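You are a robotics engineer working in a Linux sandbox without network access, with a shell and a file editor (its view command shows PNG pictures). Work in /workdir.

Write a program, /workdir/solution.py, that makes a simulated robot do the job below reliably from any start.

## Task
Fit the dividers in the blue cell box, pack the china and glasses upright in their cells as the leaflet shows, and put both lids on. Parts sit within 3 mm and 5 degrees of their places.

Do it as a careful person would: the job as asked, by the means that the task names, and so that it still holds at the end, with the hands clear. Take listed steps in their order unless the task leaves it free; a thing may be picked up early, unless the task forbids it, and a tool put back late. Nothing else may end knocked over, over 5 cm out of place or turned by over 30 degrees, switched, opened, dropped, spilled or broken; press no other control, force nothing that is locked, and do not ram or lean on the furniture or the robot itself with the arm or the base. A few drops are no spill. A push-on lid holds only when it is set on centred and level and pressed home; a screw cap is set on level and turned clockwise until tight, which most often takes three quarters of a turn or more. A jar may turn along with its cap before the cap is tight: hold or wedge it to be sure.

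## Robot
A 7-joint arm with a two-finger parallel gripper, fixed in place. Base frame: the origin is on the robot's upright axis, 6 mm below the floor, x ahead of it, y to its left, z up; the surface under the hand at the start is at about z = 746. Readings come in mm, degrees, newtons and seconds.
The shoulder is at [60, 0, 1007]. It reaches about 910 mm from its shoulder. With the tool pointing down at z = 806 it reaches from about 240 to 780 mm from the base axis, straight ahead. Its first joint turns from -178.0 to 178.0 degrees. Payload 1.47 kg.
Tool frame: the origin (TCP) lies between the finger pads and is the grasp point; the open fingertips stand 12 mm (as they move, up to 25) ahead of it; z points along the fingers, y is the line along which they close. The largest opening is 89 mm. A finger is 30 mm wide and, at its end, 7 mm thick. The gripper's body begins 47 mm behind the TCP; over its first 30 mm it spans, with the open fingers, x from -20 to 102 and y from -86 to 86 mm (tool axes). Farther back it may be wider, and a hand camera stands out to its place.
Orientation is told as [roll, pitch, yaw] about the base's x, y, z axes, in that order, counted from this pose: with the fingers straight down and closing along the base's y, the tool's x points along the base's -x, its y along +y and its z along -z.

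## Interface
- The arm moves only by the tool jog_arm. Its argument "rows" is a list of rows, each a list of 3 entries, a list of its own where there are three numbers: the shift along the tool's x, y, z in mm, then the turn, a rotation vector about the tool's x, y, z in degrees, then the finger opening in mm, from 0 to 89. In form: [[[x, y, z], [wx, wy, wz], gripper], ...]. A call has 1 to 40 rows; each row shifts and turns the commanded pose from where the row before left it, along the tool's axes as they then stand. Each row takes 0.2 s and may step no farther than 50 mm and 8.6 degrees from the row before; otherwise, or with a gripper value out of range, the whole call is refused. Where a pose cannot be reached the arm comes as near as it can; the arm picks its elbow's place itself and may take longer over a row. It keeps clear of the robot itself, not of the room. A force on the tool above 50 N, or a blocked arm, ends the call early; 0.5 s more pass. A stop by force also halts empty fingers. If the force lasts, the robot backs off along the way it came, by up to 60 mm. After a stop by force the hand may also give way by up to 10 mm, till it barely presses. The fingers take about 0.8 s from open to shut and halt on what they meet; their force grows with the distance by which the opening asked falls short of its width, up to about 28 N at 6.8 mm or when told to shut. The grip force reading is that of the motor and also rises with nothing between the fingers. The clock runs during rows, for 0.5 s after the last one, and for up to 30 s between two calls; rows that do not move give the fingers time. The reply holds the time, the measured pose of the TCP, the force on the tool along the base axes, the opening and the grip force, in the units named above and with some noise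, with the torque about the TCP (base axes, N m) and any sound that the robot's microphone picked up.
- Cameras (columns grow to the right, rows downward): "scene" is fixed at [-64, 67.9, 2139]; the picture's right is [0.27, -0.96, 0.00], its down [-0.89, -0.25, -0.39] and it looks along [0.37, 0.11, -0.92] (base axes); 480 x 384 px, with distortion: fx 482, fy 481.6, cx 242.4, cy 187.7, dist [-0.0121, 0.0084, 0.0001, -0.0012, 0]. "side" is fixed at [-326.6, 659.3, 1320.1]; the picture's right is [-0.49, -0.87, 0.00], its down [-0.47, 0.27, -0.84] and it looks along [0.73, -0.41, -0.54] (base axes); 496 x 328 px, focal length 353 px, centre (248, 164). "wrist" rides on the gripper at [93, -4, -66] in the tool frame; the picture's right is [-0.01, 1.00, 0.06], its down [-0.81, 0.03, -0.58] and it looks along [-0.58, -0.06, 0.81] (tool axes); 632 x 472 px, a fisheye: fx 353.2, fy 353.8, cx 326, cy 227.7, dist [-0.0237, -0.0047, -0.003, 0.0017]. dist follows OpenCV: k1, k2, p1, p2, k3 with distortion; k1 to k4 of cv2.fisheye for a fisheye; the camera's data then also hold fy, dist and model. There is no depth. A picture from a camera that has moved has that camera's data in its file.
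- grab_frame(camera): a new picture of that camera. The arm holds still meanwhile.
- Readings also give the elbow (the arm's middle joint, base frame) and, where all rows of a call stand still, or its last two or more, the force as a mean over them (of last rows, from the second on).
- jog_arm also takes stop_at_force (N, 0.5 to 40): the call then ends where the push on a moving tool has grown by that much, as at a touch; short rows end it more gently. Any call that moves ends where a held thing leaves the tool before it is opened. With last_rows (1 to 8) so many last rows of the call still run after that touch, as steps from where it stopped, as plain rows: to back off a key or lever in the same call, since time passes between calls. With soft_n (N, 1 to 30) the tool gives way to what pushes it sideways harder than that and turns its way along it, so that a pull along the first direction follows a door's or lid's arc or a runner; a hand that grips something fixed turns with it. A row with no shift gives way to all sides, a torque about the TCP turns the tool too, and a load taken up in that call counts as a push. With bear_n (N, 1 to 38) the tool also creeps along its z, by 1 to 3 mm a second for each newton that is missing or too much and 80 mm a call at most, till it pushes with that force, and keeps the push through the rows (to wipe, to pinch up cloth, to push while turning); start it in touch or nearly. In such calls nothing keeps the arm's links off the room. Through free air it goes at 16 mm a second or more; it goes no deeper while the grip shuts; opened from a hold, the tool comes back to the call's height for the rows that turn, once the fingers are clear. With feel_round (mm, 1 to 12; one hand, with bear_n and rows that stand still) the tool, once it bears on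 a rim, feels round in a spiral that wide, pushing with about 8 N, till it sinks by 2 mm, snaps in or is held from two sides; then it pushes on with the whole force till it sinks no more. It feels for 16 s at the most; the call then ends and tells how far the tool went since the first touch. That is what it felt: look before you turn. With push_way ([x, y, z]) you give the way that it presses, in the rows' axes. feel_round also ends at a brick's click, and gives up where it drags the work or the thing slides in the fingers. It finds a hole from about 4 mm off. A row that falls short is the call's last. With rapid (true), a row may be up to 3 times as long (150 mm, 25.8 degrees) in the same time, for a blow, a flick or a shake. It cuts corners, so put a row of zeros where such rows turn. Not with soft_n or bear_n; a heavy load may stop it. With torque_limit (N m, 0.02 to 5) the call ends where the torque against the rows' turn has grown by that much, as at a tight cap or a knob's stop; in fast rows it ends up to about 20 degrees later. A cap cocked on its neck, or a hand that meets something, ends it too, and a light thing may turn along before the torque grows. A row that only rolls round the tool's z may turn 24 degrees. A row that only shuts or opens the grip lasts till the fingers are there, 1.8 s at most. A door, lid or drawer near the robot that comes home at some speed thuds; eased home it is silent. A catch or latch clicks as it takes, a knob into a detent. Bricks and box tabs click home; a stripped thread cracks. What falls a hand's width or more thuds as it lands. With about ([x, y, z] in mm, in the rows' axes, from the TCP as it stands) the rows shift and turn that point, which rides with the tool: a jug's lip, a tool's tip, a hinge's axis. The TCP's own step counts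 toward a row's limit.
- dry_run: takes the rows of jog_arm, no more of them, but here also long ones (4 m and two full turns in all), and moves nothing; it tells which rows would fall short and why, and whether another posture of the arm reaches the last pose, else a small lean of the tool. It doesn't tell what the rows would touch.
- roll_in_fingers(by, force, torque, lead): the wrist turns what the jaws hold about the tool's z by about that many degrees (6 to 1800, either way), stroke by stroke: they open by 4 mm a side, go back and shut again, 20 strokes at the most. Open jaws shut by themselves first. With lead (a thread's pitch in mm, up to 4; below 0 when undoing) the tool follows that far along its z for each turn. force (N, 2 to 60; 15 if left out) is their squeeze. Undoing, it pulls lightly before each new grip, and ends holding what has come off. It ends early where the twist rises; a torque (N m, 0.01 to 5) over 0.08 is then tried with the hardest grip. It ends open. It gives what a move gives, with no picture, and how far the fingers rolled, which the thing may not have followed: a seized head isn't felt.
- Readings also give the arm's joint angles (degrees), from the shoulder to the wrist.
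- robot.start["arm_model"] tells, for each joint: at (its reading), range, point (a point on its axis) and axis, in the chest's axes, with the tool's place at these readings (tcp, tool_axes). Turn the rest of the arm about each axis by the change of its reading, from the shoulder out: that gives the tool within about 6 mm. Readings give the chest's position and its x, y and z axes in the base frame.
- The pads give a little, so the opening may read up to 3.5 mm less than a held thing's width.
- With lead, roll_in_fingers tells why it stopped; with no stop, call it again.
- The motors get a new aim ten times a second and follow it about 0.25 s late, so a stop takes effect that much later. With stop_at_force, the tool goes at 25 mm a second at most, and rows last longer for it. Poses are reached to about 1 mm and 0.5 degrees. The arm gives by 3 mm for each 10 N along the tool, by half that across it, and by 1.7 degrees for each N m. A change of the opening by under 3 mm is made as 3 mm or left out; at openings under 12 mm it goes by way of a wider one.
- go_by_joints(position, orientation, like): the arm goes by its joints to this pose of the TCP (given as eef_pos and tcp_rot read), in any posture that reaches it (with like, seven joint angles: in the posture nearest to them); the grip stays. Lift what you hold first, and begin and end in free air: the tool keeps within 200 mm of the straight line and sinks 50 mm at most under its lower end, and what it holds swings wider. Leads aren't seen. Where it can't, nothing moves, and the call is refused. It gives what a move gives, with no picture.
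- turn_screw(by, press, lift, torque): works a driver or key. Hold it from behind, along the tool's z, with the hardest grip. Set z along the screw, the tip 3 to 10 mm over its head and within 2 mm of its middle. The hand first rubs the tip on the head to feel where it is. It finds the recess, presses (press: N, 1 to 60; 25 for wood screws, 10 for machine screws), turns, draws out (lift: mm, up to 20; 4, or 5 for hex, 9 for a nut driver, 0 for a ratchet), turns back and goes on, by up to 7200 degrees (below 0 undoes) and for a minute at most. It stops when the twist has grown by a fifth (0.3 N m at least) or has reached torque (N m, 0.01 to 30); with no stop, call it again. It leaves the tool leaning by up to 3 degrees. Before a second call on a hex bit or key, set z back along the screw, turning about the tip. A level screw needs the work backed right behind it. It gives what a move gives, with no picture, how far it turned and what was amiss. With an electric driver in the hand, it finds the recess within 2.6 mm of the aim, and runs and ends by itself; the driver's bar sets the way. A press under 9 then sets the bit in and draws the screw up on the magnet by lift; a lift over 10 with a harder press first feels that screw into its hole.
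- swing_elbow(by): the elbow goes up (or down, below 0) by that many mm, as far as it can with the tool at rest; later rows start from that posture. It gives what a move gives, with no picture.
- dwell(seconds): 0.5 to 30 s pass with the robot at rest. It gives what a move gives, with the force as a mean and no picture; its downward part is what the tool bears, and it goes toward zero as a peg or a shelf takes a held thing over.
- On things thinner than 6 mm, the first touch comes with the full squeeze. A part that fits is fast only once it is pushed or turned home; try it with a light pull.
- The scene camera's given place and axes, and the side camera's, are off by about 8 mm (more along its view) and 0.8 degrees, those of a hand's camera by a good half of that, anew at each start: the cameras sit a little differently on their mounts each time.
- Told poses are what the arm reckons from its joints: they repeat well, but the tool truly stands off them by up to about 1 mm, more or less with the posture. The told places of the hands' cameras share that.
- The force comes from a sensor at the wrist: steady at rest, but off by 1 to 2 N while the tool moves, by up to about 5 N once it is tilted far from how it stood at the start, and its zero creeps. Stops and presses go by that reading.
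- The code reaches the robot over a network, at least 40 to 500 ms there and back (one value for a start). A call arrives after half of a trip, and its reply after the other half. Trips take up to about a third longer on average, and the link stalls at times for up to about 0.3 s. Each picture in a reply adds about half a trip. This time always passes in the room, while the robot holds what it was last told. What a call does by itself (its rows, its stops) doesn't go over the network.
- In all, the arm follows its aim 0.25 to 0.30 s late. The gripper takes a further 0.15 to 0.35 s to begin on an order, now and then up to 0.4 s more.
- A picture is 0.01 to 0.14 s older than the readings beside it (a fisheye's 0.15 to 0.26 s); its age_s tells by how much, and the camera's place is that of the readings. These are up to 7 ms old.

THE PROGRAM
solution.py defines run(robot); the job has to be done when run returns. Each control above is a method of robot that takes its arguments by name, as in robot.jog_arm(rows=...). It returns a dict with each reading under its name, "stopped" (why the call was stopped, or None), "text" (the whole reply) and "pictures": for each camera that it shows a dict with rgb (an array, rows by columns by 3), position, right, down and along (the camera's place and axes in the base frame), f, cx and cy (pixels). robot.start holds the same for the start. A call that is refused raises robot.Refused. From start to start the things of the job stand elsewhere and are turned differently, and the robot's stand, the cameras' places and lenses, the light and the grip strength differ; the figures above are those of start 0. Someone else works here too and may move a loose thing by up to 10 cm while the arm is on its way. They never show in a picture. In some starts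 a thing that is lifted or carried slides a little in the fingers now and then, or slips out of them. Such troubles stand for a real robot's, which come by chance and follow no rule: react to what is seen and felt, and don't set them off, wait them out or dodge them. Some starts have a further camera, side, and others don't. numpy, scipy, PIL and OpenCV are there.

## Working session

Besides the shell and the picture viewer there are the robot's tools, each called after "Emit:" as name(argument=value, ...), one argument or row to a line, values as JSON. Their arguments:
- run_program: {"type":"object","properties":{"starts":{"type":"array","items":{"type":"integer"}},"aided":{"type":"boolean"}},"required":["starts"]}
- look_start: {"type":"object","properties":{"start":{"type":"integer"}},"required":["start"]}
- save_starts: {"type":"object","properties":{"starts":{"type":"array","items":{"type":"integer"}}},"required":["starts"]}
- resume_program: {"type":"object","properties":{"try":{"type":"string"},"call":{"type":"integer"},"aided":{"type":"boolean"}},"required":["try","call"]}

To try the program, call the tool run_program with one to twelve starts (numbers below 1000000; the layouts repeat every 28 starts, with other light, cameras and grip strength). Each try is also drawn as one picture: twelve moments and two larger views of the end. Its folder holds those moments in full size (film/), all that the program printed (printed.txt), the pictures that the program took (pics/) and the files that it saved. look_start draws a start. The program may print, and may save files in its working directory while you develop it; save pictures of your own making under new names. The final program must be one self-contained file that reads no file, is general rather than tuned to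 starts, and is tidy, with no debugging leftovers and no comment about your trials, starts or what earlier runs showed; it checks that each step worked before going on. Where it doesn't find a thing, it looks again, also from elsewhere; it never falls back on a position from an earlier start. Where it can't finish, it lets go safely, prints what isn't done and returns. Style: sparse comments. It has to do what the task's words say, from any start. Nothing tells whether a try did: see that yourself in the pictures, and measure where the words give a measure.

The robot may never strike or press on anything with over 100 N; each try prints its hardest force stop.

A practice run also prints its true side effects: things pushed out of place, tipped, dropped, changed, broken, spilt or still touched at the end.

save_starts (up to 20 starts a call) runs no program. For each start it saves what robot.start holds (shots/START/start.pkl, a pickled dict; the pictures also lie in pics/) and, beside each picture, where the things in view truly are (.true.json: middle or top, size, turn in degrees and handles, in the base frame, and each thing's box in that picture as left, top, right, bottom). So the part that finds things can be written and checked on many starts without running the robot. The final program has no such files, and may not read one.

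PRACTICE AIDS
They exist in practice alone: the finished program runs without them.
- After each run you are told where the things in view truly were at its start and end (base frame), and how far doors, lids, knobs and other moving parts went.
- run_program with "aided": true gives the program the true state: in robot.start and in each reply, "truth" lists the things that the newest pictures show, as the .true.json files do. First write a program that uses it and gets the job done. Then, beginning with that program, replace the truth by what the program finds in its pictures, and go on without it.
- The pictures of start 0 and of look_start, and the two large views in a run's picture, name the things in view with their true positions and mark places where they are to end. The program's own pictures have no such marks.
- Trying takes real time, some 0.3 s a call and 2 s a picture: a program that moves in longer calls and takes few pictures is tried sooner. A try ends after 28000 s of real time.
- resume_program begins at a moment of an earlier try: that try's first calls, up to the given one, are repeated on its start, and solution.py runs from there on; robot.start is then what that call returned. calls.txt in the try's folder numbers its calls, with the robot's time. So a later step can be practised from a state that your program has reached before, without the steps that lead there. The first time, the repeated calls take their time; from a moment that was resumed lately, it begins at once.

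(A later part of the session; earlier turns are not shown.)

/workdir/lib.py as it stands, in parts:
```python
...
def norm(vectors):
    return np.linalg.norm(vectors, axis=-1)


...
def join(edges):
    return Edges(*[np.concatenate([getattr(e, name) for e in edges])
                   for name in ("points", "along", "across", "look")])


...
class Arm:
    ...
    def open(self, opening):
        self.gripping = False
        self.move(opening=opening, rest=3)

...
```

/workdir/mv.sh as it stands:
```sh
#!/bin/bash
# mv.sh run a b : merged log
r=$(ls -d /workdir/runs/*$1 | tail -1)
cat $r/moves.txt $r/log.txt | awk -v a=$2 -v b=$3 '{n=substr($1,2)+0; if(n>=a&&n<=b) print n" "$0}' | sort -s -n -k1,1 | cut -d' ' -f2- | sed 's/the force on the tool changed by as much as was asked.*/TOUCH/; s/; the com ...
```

Emit:
run_program(
  starts=[124,125,126,127,128,129,130,131,132,133,134,135],
)

```text
start 124: the program ran to its end; ended at 1170 s after 710 calls; force stops 0; side effects: none; picture: runs/028_start124/film.png
truly, at the start (base frame, mm): long divider middle [670.0, 212.0, 763.0], turned 144.0 degrees; long divider middle [637.0, 167.0, 763.0], turned 144.0 degrees; short divider middle [654.0, 190.0, 763.0], turned 144.0 degrees; short divider middle [621.0, 145.0, 763.0], turned 144.0 degrees; short divider middle [604.0, 123.0, 763.0], turned 144.0 degrees; cordial glass middle [61.0, 729.0, 774.0], turned 176.0 degrees; cordial glass middle [178.0, 573.0, 774.0], turned 143.0 degrees; cordial glass middle [157.0, 475.0, 774.0], turned 58.0 degrees; cordial glass middle [218.0, 657.0, 774.0], turned 119.0 degrees; egg cup middle [64.0, 626.0, 767.0], turned 37.0 degrees; egg cup middle [337.0, 656.0, 767.0], turned -163.0 degrees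; egg cup middle [439.0, 662.0, 767.0], turned 103.0 degrees; egg cup middle [301.0, 547.0, 767.0], turned 153.0 degrees; salt shaker middle [224.0, 442.0, 772.0], turned 50.0 degrees; pepper shaker middle [91.0, 521.0, 772.0], turned 152.0 degrees; posy vase middle [364.0, 311.0, 775.0], turned 156.0 degrees
truly, at the end (base frame, mm): long divider middle [487.0, 467.0, 762.0], turned 143.0 degrees; long divider middle [451.0, 419.0, 762.0], turned 143.0 degrees; short divider middle [468.0, 443.0, 762.0], turned -127.0 degrees; short divider middle [516.0, 408.0, 762.0], turned -127.0 degrees; short divider middle [421.0, 479.0, 762.0], turned -127.0 degrees; cordial glass middle [577.0, 437.0, 780.0], turned 89.0 degrees; cordial glass middle [529.0, 473.0, 780.0], turned 73.0 degrees; cordial glass middle [481.0, 509.0, 780.0], turned -14.0 degrees; cordial glass middle [433.0, 545.0, 780.0], turned 92.0 degrees; egg cup middle [445.0, 462.0, 772.0], turned -50.0 degrees; egg cup middle [493.0, 426.0, 772.0], turned 125.0 degrees; egg cup middle [541.0, 390.0, 772.0], turned 46.0 degrees; egg cup middle [397.0, 498.0, 772.0], turned 141.0 degrees; salt shaker middle [362.0, 450.0, 777.0], turned 38.0 degrees; pepper shaker middle [408.0, 414.0, 777.0], turned 110.0 degrees; posy vase middle [456.0, 378.0, 780.0], turned 161.0 degrees
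#172 WARN high short divider 39.46
#431 REGRASP egg cup
#661 REGRASP box lid
#664 SLID box lid [-1.1 -0.4 -0.2] [-0.0 -0.5 0.3] 0.90

start 125: the program ran to its end; ended at 1169 s after 700 calls; force stops 0; side effects: none; picture: runs/028_start125/film.png
truly, at the start (base frame, mm): long divider middle [614.0, 66.0, 771.0], turned 133.0 degrees; long divider middle [563.0, 20.0, 777.0], turned -50.0 degrees; short divider middle [583.0, 36.0, 777.0], turned 130.0 degrees; short divider middle [544.0, 4.0, 777.0], turned 130.0 degrees; short divider middle [525.0, -13.0, 777.0], turned 130.0 degrees; cordial glass middle [227.0, 685.0, 788.0], turned 39.0 degrees; cordial glass middle [205.0, 499.0, 788.0], turned -60.0 degrees; cordial glass middle [286.0, 566.0, 788.0], turned -118.0 degrees; cordial glass middle [249.0, 256.0, 788.0], turned -146.0 degrees; egg cup middle [253.0, 375.0, 781.0], turned 30.0 degrees; egg cup middle [134.0, 462.0, 781.0], turned 169.0 degrees; egg cup middle [301.0, 798.0, 781.0], turned -26.0 degrees; egg cup middle [199.0, 600.0, 781.0], turned -55.0 degrees; salt shaker middle [481.0, 148.0, 785.0], turned -160.0 degrees; pepper shaker middle [31.0, 671.0, 785.0], turned 43.0 degrees; posy vase middle [345.0, 480.0, 788.0], turned 145.0 degrees
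truly, at the end (base frame, mm): long divider middle [428.0, 336.0, 776.0], turned 137.0 degrees; long divider middle [392.0, 296.0, 776.0], turned -43.0 degrees; short divider middle [410.0, 316.0, 776.0], turned -133.0 degrees; short divider middle [449.0, 278.0, 776.0], turned -133.0 degrees; short divider middle [370.0, 353.0, 776.0], turned -133.0 degrees; cordial glass middle [508.0, 300.0, 792.0], turned -46.0 degrees; cordial glass middle [389.0, 412.0, 792.0], turned -86.0 degrees; cordial glass middle [427.0, 375.0, 792.0], turned -84.0 degrees; cordial glass middle [467.0, 337.0, 792.0], turned 156.0 degrees; egg cup middle [430.0, 298.0, 786.0], turned 20.0 degrees; egg cup middle [351.0, 372.0, 786.0], turned 143.0 degrees; egg cup middle [470.0, 260.0, 786.0], turned 53.0 degrees; egg cup middle [391.0, 335.0, 786.0], turned -36.0 degrees; salt shaker middle [314.0, 331.0, 790.0], turned -126.0 degrees; pepper shaker middle [353.0, 295.0, 790.0], turned -28.0 degrees; posy vase middle [393.0, 256.0, 793.0], turned 119.0 degrees
#220 GONE glass [249.0 255.8 881.5]
#447 REGRASP egg cup

start 126: the program ran to its end; ended at 1373 s after 714 calls; force stops 0; side effects: none; picture: runs/028_start126/film.png
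truly, at the start (base frame, mm): long divider middle [609.0, 47.0, 758.0], turned 119.0 degrees; long divider middle [563.0, 22.0, 758.0], turned 119.0 degrees; short divider middle [586.0, 35.0, 758.0], turned 119.0 degrees; short divider middle [540.0, 9.0, 758.0], turned -61.0 degrees; short divider middle [517.0, -3.0, 758.0], turned 119.0 degrees; cordial glass middle [16.0, 616.0, 769.0], turned -179.0 degrees; cordial glass middle [530.0, 437.0, 769.0], turned 8.0 degrees; cordial glass middle [319.0, 397.0, 769.0], turned 36.0 degrees; cordial glass middle [382.0, 735.0, 769.0], turned -7.0 degrees; egg cup middle [289.0, 445.0, 762.0], turned 2.0 degrees; egg cup middle [307.0, 562.0, 762.0], turned 112.0 degrees; egg cup middle [172.0, 414.0, 762.0], turned -76.0 degrees; egg cup middle [214.0, 647.0, 762.0], turned 12.0 degrees; salt shaker middle [163.0, 523.0, 767.0], turned -72.0 degrees; pepper shaker middle [124.0, 637.0, 767.0], turned 60.0 degrees; posy vase middle [434.0, 572.0, 770.0], turned 137.0 degrees
truly, at the end (base frame, mm): long divider middle [495.0, 321.0, 757.0], turned 129.0 degrees; long divider middle [451.0, 285.0, 757.0], turned -51.0 degrees; short divider middle [473.0, 303.0, 757.0], turned -141.0 degrees; short divider middle [508.0, 259.0, 757.0], turned 39.0 degrees; short divider middle [437.0, 346.0, 757.0], turned 39.0 degrees; cordial glass middle [463.0, 405.0, 774.0], turned 137.0 degrees; cordial glass middle [499.0, 361.0, 774.0], turned 55.0 degrees; cordial glass middle [535.0, 316.0, 774.0], turned -67.0 degrees; cordial glass middle [571.0, 273.0, 774.0], turned -78.0 degrees; egg cup middle [527.0, 237.0, 767.0], turned -72.0 degrees; egg cup middle [455.0, 325.0, 767.0], turned 38.0 degrees; egg cup middle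 [490.0, 281.0, 767.0], turned 120.0 degrees; egg cup middle [419.0, 369.0, 767.0], turned -34.0 degrees; salt shaker middle [375.0, 333.0, 772.0], turned -101.0 degrees; pepper shaker middle [411.0, 289.0, 772.0], turned 13.0 degrees; posy vase middle [446.0, 244.0, 775.0], turned 108.0 degrees
#105 WARN high long divider 33.52
#312 REGRASP glass
#315 SLID glass [1.3 -4.7 -2.6] [4.5 0.7 -0.0] 0.74
#516 SLID pepper shaker [-1.7 -1.5 2.1] [1.3 -1.4 -0.1] 0.74
#526 WARN correct pepper shaker [1.9 -0.3 0.0]
#578 REGRASP pot
#666 SLID pot lid [-0.6 0.0 4.8] [-0.0 -0.0 -0.0] 0.67

start 127: the program ran to its end; ended at 1203 s after 687 calls; force stops 0; side effects: none; picture: runs/028_start127/film.png
truly, at the start (base frame, mm): long divider middle [619.0, 28.0, 774.0], turned 131.0 degrees; long divider middle [582.0, -4.0, 774.0], turned 131.0 degrees; short divider middle [601.0, 12.0, 774.0], turned 131.0 degrees; short divider middle [564.0, -20.0, 774.0], turned 131.0 degrees; short divider middle [545.0, -36.0, 774.0], turned 131.0 degrees; cordial glass middle [180.0, 588.0, 784.0], turned 88.0 degrees; cordial glass middle [344.0, 446.0, 784.0], turned 144.0 degrees; cordial glass middle [353.0, 217.0, 784.0], turned 136.0 degrees; cordial glass middle [213.0, 527.0, 784.0], turned -137.0 degrees; egg cup middle [473.0, 756.0, 777.0], turned -5.0 degrees; egg cup middle [183.0, 412.0, 777.0], turned -120.0 degrees; egg cup middle [146.0, 516.0, 777.0], turned -65.0 degrees; egg cup middle [272.0, 441.0, 777.0], turned 69.0 degrees; salt shaker middle [308.0, 358.0, 782.0], turned -145.0 degrees; pepper shaker middle [99.0, 667.0, 782.0], turned 42.0 degrees; posy vase middle [411.0, 632.0, 784.0], turned 29.0 degrees
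truly, at the end (base frame, mm): long divider middle [562.0, 338.0, 773.0], turned 127.0 degrees; long divider middle [520.0, 306.0, 773.0], turned 127.0 degrees; short divider middle [541.0, 322.0, 773.0], turned -143.0 degrees; short divider middle [509.0, 364.0, 773.0], turned -143.0 degrees; short divider middle [572.0, 280.0, 773.0], turned -143.0 degrees; cordial glass middle [632.0, 290.0, 789.0], turned -18.0 degrees; cordial glass middle [568.0, 375.0, 789.0], turned 68.0 degrees; cordial glass middle [536.0, 418.0, 789.0], turned 135.0 degrees; cordial glass middle [600.0, 332.0, 789.0], turned 133.0 degrees; egg cup middle [588.0, 258.0, 782.0], turned 116.0 degrees; egg cup middle [494.0, 385.0, 782.0], turned -152.0 degrees; egg cup middle [526.0, 343.0, 782.0], turned -156.0 degrees; egg cup middle [558.0, 301.0, 782.0], turned -7.0 degrees; salt shaker middle [452.0, 354.0, 787.0], turned -161.0 degrees; pepper shaker middle [483.0, 311.0, 787.0], turned -34.0 degrees; posy vase middle [515.0, 269.0, 789.0], turned -1.0 degrees
#420 SLID egg cup [-4.7 3.5 6.8] [-4.2 3.1 -0.2] 0.64
#420 REGRASP egg cup
#574 WARN correct pot [0.6 -2.4 0.0]

start 128: the program ran to its end; ended at 1409 s after 666 calls; force stops 0; side effects: none; picture: runs/028_start128/film.png
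truly, at the start (base frame, mm): long divider middle [591.0, -342.0, 771.0], turned 89.0 degrees; long divider middle [540.0, -341.0, 771.0], turned 89.0 degrees; short divider middle [565.0, -342.0, 771.0], turned 89.0 degrees; short divider middle [514.0, -341.0, 771.0], turned 89.0 degrees; short divider middle [464.0, -330.0, 766.0], turned 86.0 degrees; cordial glass middle [683.0, 140.0, 782.0], turned 90.0 degrees; cordial glass middle [415.0, 149.0, 782.0], turned -173.0 degrees; cordial glass middle [692.0, 376.0, 782.0], turned -105.0 degrees; cordial glass middle [359.0, 400.0, 782.0], turned 0.0 degrees; egg cup middle [668.0, 214.0, 775.0], turned 66.0 degrees; egg cup middle [418.0, 67.0, 775.0], turned 114.0 degrees; egg cup middle [563.0, 243.0, 775.0], turned -23.0 degrees; egg cup middle [525.0, -164.0, 775.0], turned 63.0 degrees; salt shaker middle [393.0, 305.0, 780.0], turned 108.0 degrees; pepper shaker middle [499.0, 571.0, 780.0], turned 125.0 degrees; posy vase middle [375.0, 471.0, 782.0], turned -50.0 degrees
truly, at the end (base frame, mm): long divider middle [601.0, 30.0, 770.0], turned 101.0 degrees; long divider middle [547.0, 19.0, 770.0], turned 101.0 degrees; short divider middle [563.0, 78.0, 770.0], turned -168.0 degrees; short divider middle [584.0, -30.0, 770.0], turned -168.0 degrees; short divider middle [574.0, 25.0, 770.0], turned -168.0 degrees; cordial glass middle [622.0, 62.0, 787.0], turned 33.0 degrees; cordial glass middle [612.0, 116.0, 787.0], turned 175.0 degrees; cordial glass middle [645.0, -46.0, 787.0], turned 169.0 degrees; cordial glass middle [634.0, 8.0, 787.0], turned -87.0 degrees; egg cup middle [570.0, 51.0, 780.0], turned 10.0 degrees; egg cup middle [591.0, -56.0, 780.0], turned 163.0 degrees; egg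 cup middle [558.0, 105.0, 780.0], turned -34.0 degrees; egg cup middle [579.0, -3.0, 780.0], turned -39.0 degrees; salt shaker middle [504.0, 95.0, 785.0], turned 82.0 degrees; pepper shaker middle [515.0, 40.0, 785.0], turned 54.0 degrees; posy vase middle [526.0, -13.0, 787.0], turned -107.0 degrees
#243 GONE glass [359.0 400.8 875.6]

start 129: the program ran to its end; ended at 1285 s after 654 calls; force stops 0; side effects: none; picture: runs/028_start129/film.png
truly, at the start (base frame, mm): long divider middle [714.0, -167.0, 760.0], turned 136.0 degrees; long divider middle [678.0, -204.0, 760.0], turned 136.0 degrees; short divider middle [696.0, -186.0, 760.0], turned 136.0 degrees; short divider middle [660.0, -223.0, 760.0], turned 136.0 degrees; short divider middle [642.0, -241.0, 760.0], turned -44.0 degrees; cordial glass middle [554.0, 334.0, 771.0], turned -106.0 degrees; cordial glass middle [327.0, 570.0, 771.0], turned -141.0 degrees; cordial glass middle [744.0, 239.0, 771.0], turned 120.0 degrees; cordial glass middle [394.0, 442.0, 771.0], turned -54.0 degrees; egg cup middle [360.0, 304.0, 764.0], turned 4.0 degrees; egg cup middle [476.0, 383.0, 764.0], turned 17.0 degrees; egg cup middle [680.0, 285.0, 764.0], turned -24.0 degrees; egg cup middle [399.0, 170.0, 764.0], turned 115.0 degrees; salt shaker middle [241.0, 399.0, 769.0], turned 108.0 degrees; pepper shaker middle [277.0, 354.0, 769.0], turned -38.0 degrees; posy vase middle [248.0, 491.0, 771.0], turned 154.0 degrees
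truly, at the end (base frame, mm): long divider middle [609.0, 132.0, 759.0], turned 132.0 degrees; long divider middle [567.0, 96.0, 759.0], turned 132.0 degrees; short divider middle [588.0, 114.0, 759.0], turned -138.0 degrees; short divider middle [625.0, 73.0, 759.0], turned -138.0 degrees; short divider middle [551.0, 155.0, 759.0], turned 42.0 degrees; cordial glass middle [612.0, 171.0, 776.0], turned -165.0 degrees; cordial glass middle [576.0, 213.0, 776.0], turned 176.0 degrees; cordial glass middle [686.0, 89.0, 776.0], turned 78.0 degrees; cordial glass middle [649.0, 129.0, 776.0], turned -128.0 degrees; egg cup middle [608.0, 93.0, 769.0], turned -54.0 degrees; egg cup middle [570.0, 133.0, 769.0], turned -115.0 degrees; egg cup middle [534.0, 177.0, 769.0], turned -7.0 degrees; egg cup middle [644.0, 52.0, 769.0], turned 177.0 degrees; salt shaker middle [492.0, 139.0, 774.0], turned 65.0 degrees; pepper shaker middle [529.0, 98.0, 774.0], turned -82.0 degrees; posy vase middle [566.0, 56.0, 776.0], turned 95.0 degrees

start 130: the program ran to its end; ended at 1165 s after 672 calls; force stops 0; side effects: none; picture: runs/028_start130/film.png
truly, at the start (base frame, mm): long divider middle [678.0, 99.0, 759.0], turned 144.0 degrees; long divider middle [647.0, 56.0, 759.0], turned 144.0 degrees; short divider middle [662.0, 78.0, 759.0], turned 144.0 degrees; short divider middle [631.0, 35.0, 759.0], turned 144.0 degrees; short divider middle [616.0, 13.0, 759.0], turned 144.0 degrees; cordial glass middle [636.0, 505.0, 770.0], turned 49.0 degrees; cordial glass middle [331.0, 767.0, 770.0], turned -177.0 degrees; cordial glass middle [292.0, 704.0, 770.0], turned -113.0 degrees; cordial glass middle [161.0, 551.0, 770.0], turned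 -170.0 degrees; egg cup middle [416.0, 677.0, 763.0], turned 151.0 degrees; egg cup middle [459.0, 192.0, 763.0], turned 113.0 degrees; egg cup middle [278.0, 455.0, 763.0], turned 11.0 degrees; egg cup middle [404.0, 512.0, 763.0], turned -165.0 degrees; salt shaker middle [372.0, 292.0, 768.0], turned -54.0 degrees; pepper shaker middle [363.0, 562.0, 768.0], turned 93.0 degrees; posy vase middle [481.0, 569.0, 771.0], turned -15.0 degrees
truly, at the end (base frame, mm): long divider middle [538.0, 397.0, 758.0], turned -53.0 degrees; long divider middle [493.0, 362.0, 758.0], turned -53.0 degrees; short divider middle [515.0, 379.0, 758.0], turned -143.0 degrees; short divider middle [550.0, 333.0, 758.0], turned -143.0 degrees; short divider middle [481.0, 425.0, 758.0], turned -143.0 degrees; cordial glass middle [578.0, 391.0, 775.0], turned -13.0 degrees; cordial glass middle [614.0, 345.0, 775.0], turned 76.0 degrees; cordial glass middle [543.0, 437.0, 775.0], turned -85.0 degrees; cordial glass middle [510.0, 482.0, 775.0], turned 158.0 degrees; egg cup middle [568.0, 312.0, 768.0], turned -166.0 degrees; egg cup middle [464.0, 447.0, 768.0], turned 125.0 degrees; egg cup middle [497.0, 403.0, 768.0], turned 114.0 degrees; egg cup middle [533.0, 357.0, 768.0], turned -152.0 degrees; salt shaker middle [419.0, 414.0, 773.0], turned -42.0 degrees; pepper shaker middle [453.0, 368.0, 773.0], turned 74.0 degrees; posy vase middle [487.0, 322.0, 776.0], turned -32.0 degrees
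#306 REGRASP glass

start 131: the program ran to its end; ended at 1192 s after 725 calls; force stops 0; side effects: none; picture: runs/028_start131/film.png
truly, at the start (base frame, mm): long divider middle [736.0, -67.0, 771.0], turned 134.0 degrees; long divider middle [699.0, -103.0, 771.0], turned 134.0 degrees; short divider middle [718.0, -85.0, 771.0], turned 134.0 degrees; short divider middle [680.0, -121.0, 771.0], turned 134.0 degrees; short divider middle [661.0, -138.0, 771.0], turned 134.0 degrees; cordial glass middle [486.0, 80.0, 782.0], turned -124.0 degrees; cordial glass middle [279.0, 474.0, 782.0], turned 97.0 degrees; cordial glass middle [476.0, 359.0, 782.0], turned -140.0 degrees; cordial glass middle [162.0, 537.0, 782.0], turned 121.0 degrees; egg cup middle [480.0, 479.0, 775.0], turned 123.0 degrees; egg cup middle [427.0, 161.0, 775.0], turned 65.0 degrees; egg cup middle [358.0, 314.0, 775.0], turned 155.0 degrees; egg cup middle [289.0, 384.0, 775.0], turned -65.0 degrees; salt shaker middle [530.0, 416.0, 780.0], turned -167.0 degrees; pepper shaker middle [309.0, 284.0, 780.0], turned 5.0 degrees; posy vase middle [302.0, 633.0, 782.0], turned 30.0 degrees
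truly, at the end (base frame, mm): long divider middle [621.0, 240.0, 770.0], turned 126.0 degrees; long divider middle [576.0, 207.0, 770.0], turned 126.0 degrees; short divider middle [598.0, 223.0, 770.0], turned -144.0 degrees; short divider middle [565.0, 269.0, 770.0], turned -144.0 degrees; short divider middle [631.0, 178.0, 770.0], turned -144.0 degrees; cordial glass middle [628.0, 278.0, 787.0], turned -151.0 degrees; cordial glass middle [595.0, 324.0, 787.0], turned 69.0 degrees; cordial glass middle [660.0, 233.0, 787.0], turned 162.0 degrees; cordial glass middle [693.0, 189.0, 787.0], turned 87.0 degrees; egg cup middle [550.0, 292.0, 780.0], turned 110.0 degrees; egg cup middle [648.0, 155.0, 780.0], turned -54.0 degrees; egg cup middle [583.0, 246.0, 780.0], turned 101.0 degrees; egg cup middle [615.0, 200.0, 780.0], turned -137.0 degrees; salt shaker middle [504.0, 258.0, 784.0], turned -180.0 degrees; pepper shaker middle [537.0, 214.0, 784.0], turned -34.0 degrees; posy vase middle [569.0, 167.0, 787.0], turned -27.0 degrees
#258 GONE glass [161.3 538.3 824.4]
#706 WARN correct box lid [-0.6 0.9 1.1]

start 132: the program ran to its end; ended at 1255 s after 746 calls; force stops 0; side effects: none; picture: runs/028_start132/film.png
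truly, at the start (base frame, mm): long divider middle [715.0, 13.0, 765.0], turned 139.0 degrees; long divider middle [682.0, -25.0, 765.0], turned 139.0 degrees; short divider middle [698.0, -6.0, 765.0], turned 139.0 degrees; short divider middle [665.0, -44.0, 765.0], turned 139.0 degrees; short divider middle [649.0, -63.0, 765.0], turned 139.0 degrees; cordial glass middle [177.0, 502.0, 775.0], turned -130.0 degrees; cordial glass middle [361.0, 410.0, 775.0], turned -39.0 degrees; cordial glass middle [353.0, 348.0, 775.0], turned 74.0 degrees; cordial glass middle [528.0, 430.0, 775.0], turned 64.0 degrees; egg cup middle [348.0, 532.0, 769.0], turned -131.0 degrees; egg cup middle [354.0, 242.0, 769.0], turned 86.0 degrees; egg cup middle [277.0, 496.0, 769.0], turned -74.0 degrees; egg cup middle [436.0, 145.0, 769.0], turned -19.0 degrees; salt shaker middle [398.0, 462.0, 773.0], turned 148.0 degrees; pepper shaker middle [719.0, 331.0, 773.0], turned 142.0 degrees; posy vase middle [291.0, 361.0, 776.0], turned -133.0 degrees
truly, at the end (base frame, mm): long divider middle [577.0, 260.0, 764.0], turned 134.0 degrees; long divider middle [538.0, 223.0, 764.0], turned -46.0 degrees; short divider middle [557.0, 241.0, 764.0], turned -136.0 degrees; short divider middle [595.0, 203.0, 764.0], turned -136.0 degrees; short divider middle [520.0, 281.0, 764.0], turned -136.0 degrees; cordial glass middle [654.0, 221.0, 780.0], turned 118.0 degrees; cordial glass middle [579.0, 299.0, 780.0], turned -106.0 degrees; cordial glass middle [542.0, 338.0, 780.0], turned 51.0 degrees; cordial glass middle [617.0, 260.0, 780.0], turned 12.0 degrees; egg cup middle [502.0, 301.0, 773.0], turned -154.0 degrees; egg cup middle [577.0, 221.0, 773.0], turned -41.0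 degrees; egg cup middle [538.0, 262.0, 773.0], turned 129.0 degrees; egg cup middle [615.0, 183.0, 773.0], turned 63.0 degrees; salt shaker middle [462.0, 263.0, 778.0], turned 127.0 degrees; pepper shaker middle [500.0, 223.0, 778.0], turned 135.0 degrees; posy vase middle [537.0, 184.0, 781.0], turned -171.0 degrees
#220 WARN correct short divider [3.1 0.5 2.4]
#729 WARN correct box lid [-0.7 0.7 1.4]

start 133: the program ran to its end; ended at 1241 s after 662 calls; force stops 0; side effects: none; picture: runs/028_start133/film.png
truly, at the start (base frame, mm): long divider middle [693.0, -19.0, 777.0], turned 140.0 degrees; long divider middle [658.0, -61.0, 777.0], turned 140.0 degrees; short divider middle [675.0, -40.0, 777.0], turned 140.0 degrees; short divider middle [640.0, -82.0, 777.0], turned 140.0 degrees; short divider middle [622.0, -103.0, 777.0], turned 140.0 degrees; cordial glass middle [347.0, 375.0, 788.0], turned -164.0 degrees; cordial glass middle [192.0, 517.0, 788.0], turned -127.0 degrees; cordial glass middle [127.0, 408.0, 788.0], turned 45.0 degrees; cordial glass middle [246.0, 404.0, 788.0], turned 33.0 degrees; egg cup middle [135.0, 490.0, 780.0], turned -83.0 degrees; egg cup middle [348.0, 172.0, 780.0], turned 172.0 degrees; egg cup middle [181.0, 615.0, 780.0], turned -57.0 degrees; egg cup middle [361.0, 619.0, 780.0], turned -167.0 degrees; salt shaker middle [559.0, 376.0, 786.0], turned -148.0 degrees; pepper shaker middle [205.0, 324.0, 786.0], turned -7.0 degrees; posy vase middle [381.0, 504.0, 788.0], turned 69.0 degrees
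truly, at the end (base frame, mm): long divider middle [516.0, 254.0, 776.0], turned 136.0 degrees; long divider middle [475.0, 211.0, 776.0], turned -44.0 degrees; short divider middle [495.0, 233.0, 776.0], turned -134.0 degrees; short divider middle [538.0, 192.0, 776.0], turned -134.0 degrees; short divider middle [453.0, 274.0, 776.0], turned -134.0 degrees; cordial glass middle [558.0, 254.0, 793.0], turned 142.0 degrees; cordial glass middle [601.0, 215.0, 793.0], turned 163.0 degrees; cordial glass middle [472.0, 337.0, 793.0], turned 6.0 degrees; cordial glass middle [514.0, 296.0, 793.0], turned -36.0 degrees; egg cup middle [517.0, 212.0, 786.0], turned -166.0 degrees; egg cup middle [561.0, 172.0, 786.0], turned -121.0 degrees; egg cup middle [431.0, 294.0, 786.0], turned -96.0 degrees; egg cup middle [475.0, 253.0, 786.0], turned 124.0 degrees; salt shaker middle [390.0, 252.0, 791.0], turned -142.0 degrees; pepper shaker middle [433.0, 211.0, 791.0], turned -45.0 degrees; posy vase middle [476.0, 169.0, 794.0], turned 31.0 degrees
#645 WARN correct box lid [-0.5 -0.3 1.3]

start 134: the program ran to its end; ended at 1277 s after 661 calls; force stops 0; side effects: none; picture: runs/028_start134/film.png
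truly, at the start (base frame, mm): long divider middle [675.0, 17.0, 775.0], turned 134.0 degrees; long divider middle [638.0, -20.0, 775.0], turned 134.0 degrees; short divider middle [657.0, -2.0, 775.0], turned 134.0 degrees; short divider middle [619.0, -38.0, 775.0], turned 134.0 degrees; short divider middle [600.0, -56.0, 775.0], turned 134.0 degrees; cordial glass middle [474.0, 566.0, 786.0], turned -179.0 degrees; cordial glass middle [359.0, 484.0, 786.0], turned -113.0 degrees; cordial glass middle [162.0, 555.0, 786.0], turned 132.0 degrees; cordial glass middle [418.0, 507.0, 786.0], turned 63.0 degrees; egg cup middle [276.0, 301.0, 779.0], turned -20.0 degrees; egg cup middle [227.0, 521.0, 779.0], turned -66.0 degrees; egg cup middle [252.0, 392.0, 779.0], turned -172.0 degrees; egg cup middle [432.0, 631.0, 779.0], turned 180.0 degrees; salt shaker middle [518.0, 460.0, 784.0], turned 76.0 degrees; pepper shaker middle [185.0, 370.0, 784.0], turned -66.0 degrees; posy vase middle [152.0, 455.0, 786.0], turned 14.0 degrees
truly, at the end (base frame, mm): long divider middle [526.0, 250.0, 774.0], turned 94.0 degrees; long divider middle [470.0, 246.0, 774.0], turned -86.0 degrees; short divider middle [498.0, 248.0, 774.0], turned -176.0 degrees; short divider middle [501.0, 191.0, 774.0], turned -176.0 degrees; short divider middle [494.0, 304.0, 774.0], turned 4.0 degrees; cordial glass middle [560.0, 168.0, 791.0], turned -167.0 degrees; cordial glass middle [556.0, 224.0, 791.0], turned -115.0 degrees; cordial glass middle [549.0, 336.0, 791.0], turned 85.0 degrees; cordial glass middle [553.0, 280.0, 791.0], turned 61.0 degrees; egg cup middle [500.0, 220.0, 784.0], turned -21.0 degrees; egg cup middle [496.0, 277.0, 784.0], turned -14.0 degrees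; egg cup middle [493.0, 333.0, 784.0], turned 126.0 degrees; egg cup middle [505.0, 164.0, 784.0], turned 177.0 degrees; salt shaker middle [436.0, 329.0, 789.0], turned 73.0 degrees; pepper shaker middle [440.0, 273.0, 789.0], turned -97.0 degrees; posy vase middle [444.0, 216.0, 791.0], turned -34.0 degrees

start 135: the program ran to its end; ended at 1182 s after 689 calls; force stops 0; side effects: none; picture: runs/028_start135/film.png
truly, at the start (base frame, mm): long divider middle [666.0, 99.0, 768.0], turned 144.0 degrees; long divider middle [636.0, 57.0, 768.0], turned 144.0 degrees; short divider middle [651.0, 78.0, 768.0], turned 144.0 degrees; short divider middle [620.0, 37.0, 768.0], turned 144.0 degrees; short divider middle [605.0, 16.0, 768.0], turned 144.0 degrees; cordial glass middle [222.0, 589.0, 779.0], turned -64.0 degrees; cordial glass middle [371.0, 571.0, 779.0], turned 20.0 degrees; cordial glass middle [240.0, 485.0, 779.0], turned 67.0 degrees; cordial glass middle [89.0, 463.0, 779.0], turned 95.0 degrees; egg cup middle [334.0, 520.0, 772.0], turned -109.0 degrees; egg cup middle [139.0, 547.0, 772.0], turned -4.0 degrees; egg cup middle [-43.0, 670.0, 772.0], turned -75.0 degrees; egg cup middle [156.0, 422.0, 772.0], turned 168.0 degrees; salt shaker middle [180.0, 346.0, 777.0], turned 70.0 degrees; pepper shaker middle [551.0, 483.0, 777.0], turned -45.0 degrees; posy vase middle [84.0, 676.0, 779.0], turned 62.0 degrees
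truly, at the end (base frame, mm): long divider middle [447.0, 391.0, 767.0], turned 138.0 degrees; long divider middle [411.0, 350.0, 767.0], turned 138.0 degrees; short divider middle [429.0, 371.0, 767.0], turned -132.0 degrees; short divider middle [388.0, 407.0, 767.0], turned -132.0 degrees; short divider middle [470.0, 334.0, 767.0], turned -132.0 degrees; cordial glass middle [486.0, 394.0, 784.0], turned -154.0 degrees; cordial glass middle [528.0, 358.0, 784.0], turned -54.0 degrees; cordial glass middle [446.0, 430.0, 784.0], turned 97.0 degrees; cordial glass middle [404.0, 468.0, 784.0], turned 66.0 degrees; egg cup middle [368.0, 426.0, 777.0], turned -123.0 degrees; egg cup middle [409.0, 389.0, 777.0], turned -168.0 degrees; egg cup middle [450.0, 353.0, 777.0], turned -74.0 degrees; egg cup middle [492.0, 317.0, 777.0], turned 93.0 degrees; salt shaker middle [331.0, 385.0, 782.0], turned 56.0 degrees; pepper shaker middle [373.0, 348.0, 782.0], turned 1.0 degrees; posy vase middle [414.0, 313.0, 784.0], turned 18.0 degrees
#642 SLID box lid [-0.5 5.6 1.0] [-2.7 0.1 -2.8] 0.99
#642 REGRASP box lid
```

```bash
cd /workdir && cat t61.py; python3 t61.py 028; for s in 131 132 133; do echo == $s; grep -h "box lid\|lowered 16" runs/028_start$s/log.txt | tail -12 | cut -c1-150; done; ./mv.sh 028_start132 200 235 | grep -v t=
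```

```text
import re,glob,sys,collections,numpy as np
np.set_printoptions(precision=1,suppress=True,linewidth=200)
def vecs(l): return [np.array(x.split(),float) for x in re.findall(r'\[([-\d. ]+)\]',l)]
D=collections.defaultdict(list)
for b in sys.argv[1:]:
  for run in sorted(glob.glob('runs/'+b+'*')):
    for l in open(run+'/log.txt'):
        w=l.split()
        if w[1]=='grip': name=' '.join(x for x in w[2:4] if x.isalpha())
        if w[1]=='lowered': D[name,'low',w[2]].append(vecs(l)[0][2])
        if w[1]=='placed':
            n=' '.join(x for x in w[2:4] if x.isalpha()); v=vecs(l)
            D[n,'z',''].append(v[0][2]); D[n,'xy',''].append(np.hypot(*v[0][:2]))
            if n=='box lid': D[n,'ang',''].append(np.linalg.norm(v[2]))
for k in sorted(D):
    if 'lid' in k[0] or 'div' in k[0]: print(k,len(D[k]),np.percentile(D[k],[0,5,50,95,100]))
('box lid', 'ang', '') 15 [0.1 0.1 0.4 0.5 0.5]
('box lid', 'low', '16.00') 15 [0.  0.1 0.7 1.  1. ]
('box lid', 'low', '3') 2 [-0.6 -0.5  0.   0.5  0.6]
('box lid', 'low', '6') 12 [0.3 0.4 0.9 1.3 1.3]
('box lid', 'xy', '') 15 [0.5 0.6 1.  1.6 1.7]
('box lid', 'z', '') 15 [0.  0.1 0.6 1.5 1.7]
('long divider', 'low', '16.00') 24 [-0.8 -0.5  0.2  0.8  0.9]
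('long divider', 'low', '6') 25 [-0.8 -0.5  0.3  4.8 33.5]
('long divider', 'xy', '') 24 [0.2 0.2 0.7 1.2 1.5]
('long divider', 'z', '') 24 [-0.9 -0.4  0.6  1.1  1.5]
('pot lid', 'low', '3') 12 [-0.2 -0.1  0.1  0.7  1.1]
('pot lid', 'low', '8') 12 [-0.2 -0.1  0.1  0.8  1.2]
('pot lid', 'xy', '') 12 [0.1 0.2 0.6 1.1 1.1]
('pot lid', 'z', '') 12 [1.6 2.  3.2 4.  4.1]
('short divider', 'low', '16.00') 37 [-0.6 -0.5  0.2  1.9  4.5]
('short divider', 'low', '6') 37 [-0.6 -0.4  0.2  3.6 39.5]
('short divider', 'xy', '') 37 [0.4 0.5 1.7 3.5 4. ]
('short divider', 'z', '') 37 [-1.2 -0.3  0.5  1.4  2.4]
== 131
#243 lowered 16.00 [0.4 0.3 -0.4] [0.0 -0.5 0.7] True
#672 grip box lid 40.00 [818.0 2.3 836.8 141.2 0.0 40.0 -0.0]
#675 sight box lid [883.7 26.9 741.7] [-0.0 -1.7 -0.2] 0.04 0.91 0.61
#678 sight box lid [883.7 27.0 741.4] [0.1 0.1 -0.3] 0.03 0.91 0.65
#683 hold box lid [-0.6 0.2 0.9] [0.1 -0.2 -0.1] 0.79 0.97 16.00
#686 hold box lid [0.8 -0.1 -0.6] [0.0 0.0 0.0] 0.87 0.96 16.00
#690 hold box lid [-0.3 -0.1 0.0] [0.0 0.0 0.0] 0.97 0.97 16.00
#695 lowered 16.00 [0.1 0.8 0.2] [-0.3 0.4 0.0] True
#706 placed box lid [-0.6 0.9 1.1] [0.2 -0.9 -1.3] [-0.1 -0.3 -0.2] 0.68
#706 WARN correct box lid [-0.6 0.9 1.1]
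#714 lowered 16.00 [0.9 0.9 0.8] [0.6 0.3 -0.7] True
#723 placed box lid [-1.1 1.0 1.1] [-0.1 -1.0 -1.5] [-0.1 -0.2 -0.3] 0.70
== 132
#286 lowered 16.00 [1.2 1.3 1.2] [-0.7 -0.2 0.9] True
#697 grip box lid 24.00 [757.4 10.4 831.0 128.9 0.0 24.0 0.0]
#700 sight box lid [808.0 133.3 737.2] [-0.7 -0.2 0.3] -0.02 0.95 0.65
#703 sight box lid [807.8 133.3 737.1] [-0.2 -0.0 -0.1] 0.03 0.92 0.71
#708 hold box lid [0.2 -0.1 0.4] [-0.1 -0.0 -0.0] 0.90 0.97 15.60
#711 hold box lid [-0.1 -0.2 -0.6] [0.1 -0.1 -0.0] 0.89 0.99 15.60
#715 hold box lid [0.0 0.4 0.4] [0.0 -0.0 0.1] 0.91 0.99 15.60
#720 lowered 16.00 [-0.1 0.9 0.6] [-0.6 -0.2 1.3] True
#729 placed box lid [-0.7 0.7 1.4] [-0.0 -0.7 -1.6] [-0.1 0.3 -0.4] 0.59
#729 WARN correct box lid [-0.7 0.7 1.4]
#735 lowered 16.00 [-0.3 1.6 0.7] [-1.0 0.1 1.1] True
#744 placed box lid [-1.2 1.2 1.7] [-0.4 -1.2 -2.0] [-0.1 -0.0 -0.1] 0.70
== 133
#197 lowered 16.00 [0.9 -0.0 0.7] [0.3 -0.4 0.5] True
#613 grip box lid 24.00 [740.8 7.4 849.6 120.0 0.0 24.0 -0.0]
#616 sight box lid [798.7 91.9 748.2] [0.9 0.7 0.2] -0.03 0.95 0.67
#619 sight box lid [798.9 91.8 748.5] [0.2 -0.2 0.2] 0.01 0.95 0.67
#624 hold box lid [0.0 -0.4 0.1] [0.2 0.1 0.0] 0.97 0.99 16.80
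#627 hold box lid [0.0 -0.0 -0.4] [-0.1 -0.1 -0.0] 0.95 0.98 16.80
#631 hold box lid [-0.2 0.6 0.4] [0.0 0.1 0.0] 0.96 0.99 16.80
#636 lowered 16.00 [-0.3 0.7 0.9] [-1.0 0.0 1.9] True
#645 placed box lid [-0.5 -0.3 1.3] [0.1 0.3 -1.4] [-0.1 0.1 0.2] 0.70
#645 WARN correct box lid [-0.5 -0.3 1.3]
#651 lowered 16.00 [-0.8 0.0 0.6] [-0.6 -0.2 0.8] True
#660 placed box lid [-0.6 -0.1 1.3] [-0.1 0.1 -1.4] [-0.1 0.1 -0.0] 0.71
#204 box [0.1 -0.2 0.1] -0.08 0.92 0.90
#208 box [-0.1 -0.1 0.2] 0.02 0.90 0.84
#210 lowered 6 [0.6 -0.4 1.0] [-0.4 0.0 0.5] True
#211 lowered 16.00 [0.9 0.5 1.2] [-1.1 -0.5 1.6] True
#220 box [-1.1 1.0 -0.0] 0.12 0.93 0.99
#220 placed short divider [0.5 -3.1 2.4] [-3.1 0.5 -2.4] [-0.0 0.5 -0.2] 0.87
#220 WARN correct short divider [3.1 0.5 2.4]
#226 lowered 16.00 [-1.4 -2.5 1.6] [-0.6 0.0 0.8] True
#235 box [0.2 -0.6 -0.2] -0.14 0.93 0.99
#235 placed short divider [0.6 -2.9 1.4] [-2.9 0.6 -1.4] [-0.0 0.2 0.2] 0.86
#235 grip short divider 30.69 [592.8 -6.1 792.8 144.9 0.0 0.0 0.0]
```

```bash
cd /workdir && python3 - <<'E'
import glob,collections,numpy as np,re
np.set_printoptions(precision=2,suppress=True,linewidth=200)
D=collections.defaultdict(list)
for f in glob.glob('runs/02[0-8]*/log.txt')+glob.glob('runs/019*/log.txt'):
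    for l in open(f):
        w=l.split()
        if w[1]=='placed': D['placed',' '.join(x for x in w[2:4] if x.isalpha())].append((float(w[-1]),f,w[0]))
        if w[1]=='sight': D['sight',' '.join(x for x in w[2:4] if x.isalpha())].append((float(w[-2]),f,w[0]))
        if w[1]=='found' and int(w[0][1:])<90: D['found',' '.join(x for x in w[2:4] if x.isalpha())].append((float(w[-1]),f,w[0]))
        if w[1]=='hold': D['hold',' '.join(x for x in w[2:4] if x.isalpha())].append((float(w[-2]),f,w[0]))
for k in sorted(D):
    q=np.array([x[0] for x in D[k]]); print(k,len(q),np.sort(q)[:6],np.percentile(q,[5,50]),min(D[k])[1:])
E
```

```text
('found', 'box lid') 71 [0.72 0.73 0.75 0.75 0.76 0.76] [0.76 0.87] ('runs/021_start89/log.txt', '#45')
('found', 'egg cup') 284 [0.71 0.71 0.72 0.73 0.74 0.74] [0.77 0.84] ('runs/022_start109/log.txt', '#45')
('found', 'glass') 284 [0.59 0.61 0.62 0.63 0.63 0.63] [0.65 0.71] ('runs/022_start105/log.txt', '#45')
('found', 'long divider') 143 [0.62 0.63 0.64 0.64 0.64 0.65] [0.67 0.77] ('runs/024_start120/log.txt', '#75')
('found', 'pepper shaker') 70 [0.56 0.61 0.62 0.64 0.65 0.65] [0.64 0.72] ('runs/024_start122/log.txt', '#75')
('found', 'pot') 70 [0.51 0.61 0.64 0.65 0.69 0.7 ] [0.67 0.81] ('runs/022_start104/log.txt', '#43')
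('found', 'pot lid') 71 [0.75 0.79 0.8  0.8  0.82 0.82] [0.81 0.89] ('runs/022_start107/log.txt', '#45')
('found', 'salt shaker') 71 [0.64 0.7  0.71 0.71 0.72 0.72] [0.71 0.77] ('runs/022_start105/log.txt', '#45')
('found', 'short divider') 213 [0.56 0.61 0.61 0.61 0.62 0.62] [0.64 0.72] ('runs/020_start67/log.txt', '#55')
('found', 'vase') 71 [0.56 0.57 0.57 0.57 0.57 0.58] [0.57 0.64] ('runs/028_start129/log.txt', '#43')
('hold', 'box lid') 225 [0.58 0.61 0.63 0.64 0.64 0.65] [0.69 0.97] ('runs/019_start54/log.txt', '#667')
('hold', 'egg cup') 812 [0.6  0.6  0.6  0.61 0.62 0.64] [0.75 0.88] ('runs/022_start105/log.txt', '#586')
('hold', 'glass') 868 [0.42 0.43 0.44 0.45 0.46 0.46] [0.69 0.79] ('runs/027_start120/log.txt', '#217')
('hold', 'pepper shaker') 179 [0.65 0.67 0.68 0.68 0.69 0.7 ] [0.72 0.81] ('runs/020_start69/log.txt', '#558')
('hold', 'pot') 178 [0.7  0.73 0.74 0.77 0.77 0.77] [0.8  0.88] ('runs/022_start105/log.txt', '#744')
('hold', 'pot lid') 173 [0.51 0.52 0.53 0.54 0.55 0.57] [0.59 0.75] ('runs/021_start96/log.txt', '#617')
('hold', 'salt shaker') 185 [0.67 0.69 0.7  0.7  0.7  0.71] [0.72 0.82] ('runs/024_start123/log.txt', '#466')
('hold', 'vase') 174 [0.66 0.66 0.67 0.68 0.68 0.68] [0.68 0.78] ('runs/024_start122/log.txt', '#650')
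('placed', 'box lid') 62 [0.59 0.61 0.62 0.63 0.63 0.63] [0.63 0.69] ('runs/028_start132/log.txt', '#729')
('placed', 'egg cup') 483 [0.87 0.87 0.88 0.9  0.91 0.91] [0.94 0.98] ('runs/024_start120/log.txt', '#705')
('placed', 'glass') 505 [0.92 0.92 0.93 0.93 0.94 0.94] [0.96 0.98] ('runs/027_start120/log.txt', '#356')
('placed', 'long divider') 143 [0.72 0.72 0.76 0.78 0.79 0.8 ] [0.81 0.85] ('runs/024_start120/log.txt', '#106')
('placed', 'pepper shaker') 125 [0.69 0.71 0.72 0.72 0.74 0.74] [0.75 0.85] ('runs/019_start51/log.txt', '#611')
('placed', 'pot') 117 [0.85 0.86 0.87 0.88 0.91 0.93] [0.94 0.98] ('runs/027_start120/log.txt', '#689')
('placed', 'pot lid') 59 [0.95 0.96 0.96 0.96 0.96 0.96] [0.96 0.98] ('runs/024_start120/log.txt', '#767')
('placed', 'salt shaker') 128 [0.75 0.76 0.76 0.77 0.78 0.8 ] [0.81 0.88] ('runs/027_start120/log.txt', '#568')
('placed', 'short divider') 214 [0.82 0.82 0.83 0.83 0.83 0.83] [0.84 0.85] ('runs/024_start114/log.txt', '#207')
('placed', 'vase') 116 [0.87 0.89 0.93 0.93 0.93 0.95] [0.95 0.99] ('runs/019_start51/log.txt', '#623')
('sight', 'box lid') 172 [0.49 0.56 0.72 0.76 0.76 0.79] [0.82 0.92] ('runs/028_start124/log.txt', '#656')
('sight', 'egg cup') 587 [0.01 0.03 0.04 0.06 0.08 0.1 ] [0.73 0.83] ('runs/020_start67/log.txt', '#329')
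('sight', 'glass') 622 [0.   0.   0.01 0.04 0.04 0.06] [0.68 0.82] ('runs/021_start102/log.txt', '#303')
('sight', 'long divider') 290 [0.64 0.66 0.67 0.67 0.68 0.68] [0.71 0.84] ('runs/025_start113/log.txt', '#92')
('sight', 'pepper shaker') 133 [0.02 0.17 0.23 0.55 0.57 0.58] [0.59 0.71] ('runs/027_start120/log.txt', '#574')
('sight', 'pot') 122 [0.01 0.76 0.76 0.78 0.79 0.79] [0.79 0.86] ('runs/022_start107/log.txt', '#539')
('sight', 'pot lid') 118 [0.65 0.65 0.65 0.65 0.66 0.67] [0.68 0.84] ('runs/020_start67/log.txt', '#618')
('sight', 'salt shaker') 139 [0.12 0.12 0.21 0.6  0.63 0.64] [0.64 0.74] ('runs/024_start114/log.txt', '#442')
('sight', 'short divider') 430 [0.59 0.62 0.65 0.67 0.67 0.67] [0.71 0.82] ('runs/020_start69/log.txt', '#195')
('sight', 'vase') 116 [0.58 0.6  0.61 0.61 0.62 0.62] [0.62 0.69] ('runs/024_start117/log.txt', '#611')
```

```bash
cd /workdir && cat tr.py st.py | head -70; tail -5 runs/028_start124/printed.txt | cut -c1-300
```

```text
import json,glob,sys,pickle
import numpy as np
def truth(s):
    out={}
    for f in glob.glob(f'shots/{s}/pics/*.true.json'):
        for t in json.load(open(f))['things']:
            k=(t['name'],tuple(t.get('centre',t.get('top',[]))))
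            t=dict(t);t.pop('box',None)
            out[k]=t
    return [out[k] for k in sorted(out)]
if __name__=='__main__':
    for s in sys.argv[1:]:
        print('---',s)
        for t in truth(s): print(t)
from dv import *
import re,collections
def vecs(l): return [np.array(x.split(),float) for x in re.findall(r'\[([-\d. ]+)\]',l)]
for run in sorted(glob.glob('runs/'+sys.argv[1]+'*')):
    D=collections.defaultdict(list); first=False
    for l in open(run+'/log.txt'):
        w=l.split()
        if w[1]=='grip': first=True
        if w[1]=='closed': c=vecs(l)[0]-vecs(l)[1]
        if w[1]=='placed' and first:
            first=False; D[w[2]+('l' if w[3]=='lid' else '')].append(np.r_[vecs(l)[1][:2],c[0]])
    print(run[-2:],' | '.join(k[:2]+' '+' '.join('%.1f,%.1f(%.1f)'%tuple(x) for x in v) for k,v in D.items() if k not in('long','short','boxl','potl','glass')))
#172 WARN high short divider 39.46
#431 REGRASP egg cup
#661 REGRASP box lid
#664 SLID box lid [-1.1 -0.4 -0.2] [-0.0 -0.5 0.3] 0.90
```

```bash
cd /workdir && cat > chk.py <<'E'
import sys,numpy as np
from scipy.optimize import least_squares
# line: start, then x y of 2 long, 3 short, 4 glasses, 4 egg cups, salt, pepper, vase
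for l in sys.stdin:
    v=l.split(); P=np.array(v[1:],float).reshape(-1,2); assert len(P)==16,v[0]
    c=P[:5].mean(0); d=P[15]-P[13]; a=np.arctan2(d[1],d[0]); p=np.linalg.norm(d)/2
    def loc(q): R=np.array([[np.cos(q[2]),-np.sin(q[2])],[np.sin(q[2]),np.cos(q[2])]]); return (P-q[:2])@R
    L=loc([*c,a])/p; T=np.round(L*2)/2
    w=np.r_[[3]*5,[1]*11][:,None]
    q=least_squares(lambda q:((loc(q)-T*q[3])*w).ravel(),[*c,a,p]).x
    e=np.linalg.norm(loc(q)-T*q[3],axis=1)
    ok=all(T[5:9,1]==1) and all(T[9:13,1]==0) and (T[13:]==[[-1.5,-1],[-.5,-1],[.5,-1]]).all() and len({tuple(t) for t in T})==16
    print(v[0],'order ok' if ok else 'ORDER?','max %.1f'%e.max(),np.round(e,1))
E
python3 chk.py <<'E'
124 487 467 451 419 468 443 516 408 421 479 577 437 529 473 481 509 433 545 445 462 493 426 541 390 397 498 362 450 408 414 456 378
125 428 336 392 296 410 316 449 278 370 353 508 300 389 412 427 375 467 337 430 298 351 372 470 260 391 335 314 331 353 295 393 256
126 495 321 451 285 473 303 508 259 437 346 463 405 499 361 535 316 571 273 527 237 455 325 490 281 419 369 375 333 411 289 446 244
127 562 338 520 306 541 322 509 364 572 280 632 290 568 375 536 418 600 332 588 258 494 385 526 343 558 301 452 354 483 311 515 269
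128 601 30 547 19 563 78 584 -30 574 25 622 62 612 116 645 -46 634 8 570 51 591 -56 558 105 579 -3 504 95 515 40 526 -13
129 609 132 567 96 588 114 625 73 551 155 612 171 576 213 686 89 649 129 608 93 570 133 534 177 644 52 492 139 529 98 566 56
130 538 397 493 362 515 379 550 333 481 425 578 391 614 345 543 437 510 482 568 312 464 447 497 403 533 357 419 414 453 368 487 322
131 621 240 576 207 598 223 565 269 631 178 628 278 595 324 660 233 693 189 550 292 648 155 583 246 615 200 504 258 537 214 569 167
132 577 260 538 223 557 241 595 203 520 281 654 221 579 299 542 338 617 260 502 301 577 221 538 262 615 183 462 263 500 223 537 184
133 516 254 475 211 495 233 538 192 453 274 558 254 601 215 472 337 514 296 517 212 561 172 431 294 475 253 390 252 433 211 476 169
134 526 250 470 246 498 248 501 191 494 304 560 168 556 224 549 336 553 280 500 220 496 277 493 333 505 164 436 329 440 273 444 216
135 447 391 411 350 429 371 388 407 470 334 486 394 528 358 446 430 404 468 368 426 409 389 450 353 492 317 331 385 373 348 414 313
E
```

```text
124 order ok max 1.1 [0.4 0.5 0.7 0.6 0.1 1.  0.7 0.4 0.3 0.8 0.8 1.  1.  0.9 1.1 0.7]
125 order ok max 1.6 [0.6 0.7 0.2 0.9 0.2 1.3 1.5 0.9 0.1 0.8 0.7 0.5 1.1 1.3 0.3 1.6]
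126 order ok max 1.4 [0.4 0.1 0.3 0.6 0.7 0.7 0.6 0.8 0.7 0.6 0.3 0.7 0.4 0.4 0.1 1.4]
127 order ok max 1.4 [0.2 0.2 0.1 0.4 0.6 1.4 0.7 1.1 1.1 0.8 0.6 0.9 1.2 0.8 0.5 0.5]
128 order ok max 1.5 [0.3 0.1 0.4 0.7 0.6 0.5 0.2 1.1 0.8 1.5 1.2 0.4 0.5 0.4 0.8 0.8]
129 order ok max 1.6 [0.3 0.7 0.2 0.4 0.5 0.9 1.6 1.3 1.5 1.4 1.6 1.4 0.6 0.4 0.6 0.9]
130 order ok max 1.5 [0.5 0.4 0.5 0.6 0.1 0.4 1.1 0.9 0.8 1.5 0.9 1.5 0.6 1.3 0.7 0.1]
131 order ok max 1.2 [0.2 0.4 0.5 0.5 0.1 1.2 0.6 0.5 0.9 1.1 0.5 1.1 0.7 0.7 0.9 0.9]
132 order ok max 1.5 [0.4 0.2 0.8 0.6 0.2 1.1 1.  1.5 1.5 0.9 1.2 1.1 1.2 0.1 0.8 0.5]
133 order ok max 1.6 [0.2 0.4 0.5 0.3 0.4 1.1 1.  0.2 1.  0.4 1.6 0.4 1.  0.6 0.5 0.6]
134 order ok max 1.7 [0.3 0.3 0.1 0.8 0.3 1.  0.6 0.3 0.6 0.4 0.9 0.8 1.7 0.2 0.7 0.6]
135 order ok max 1.7 [0.5 0.2 0.3 0.2 0.4 0.4 1.1 1.  1.5 0.8 0.4 0.6 1.5 0.7 0.9 1.7]
```

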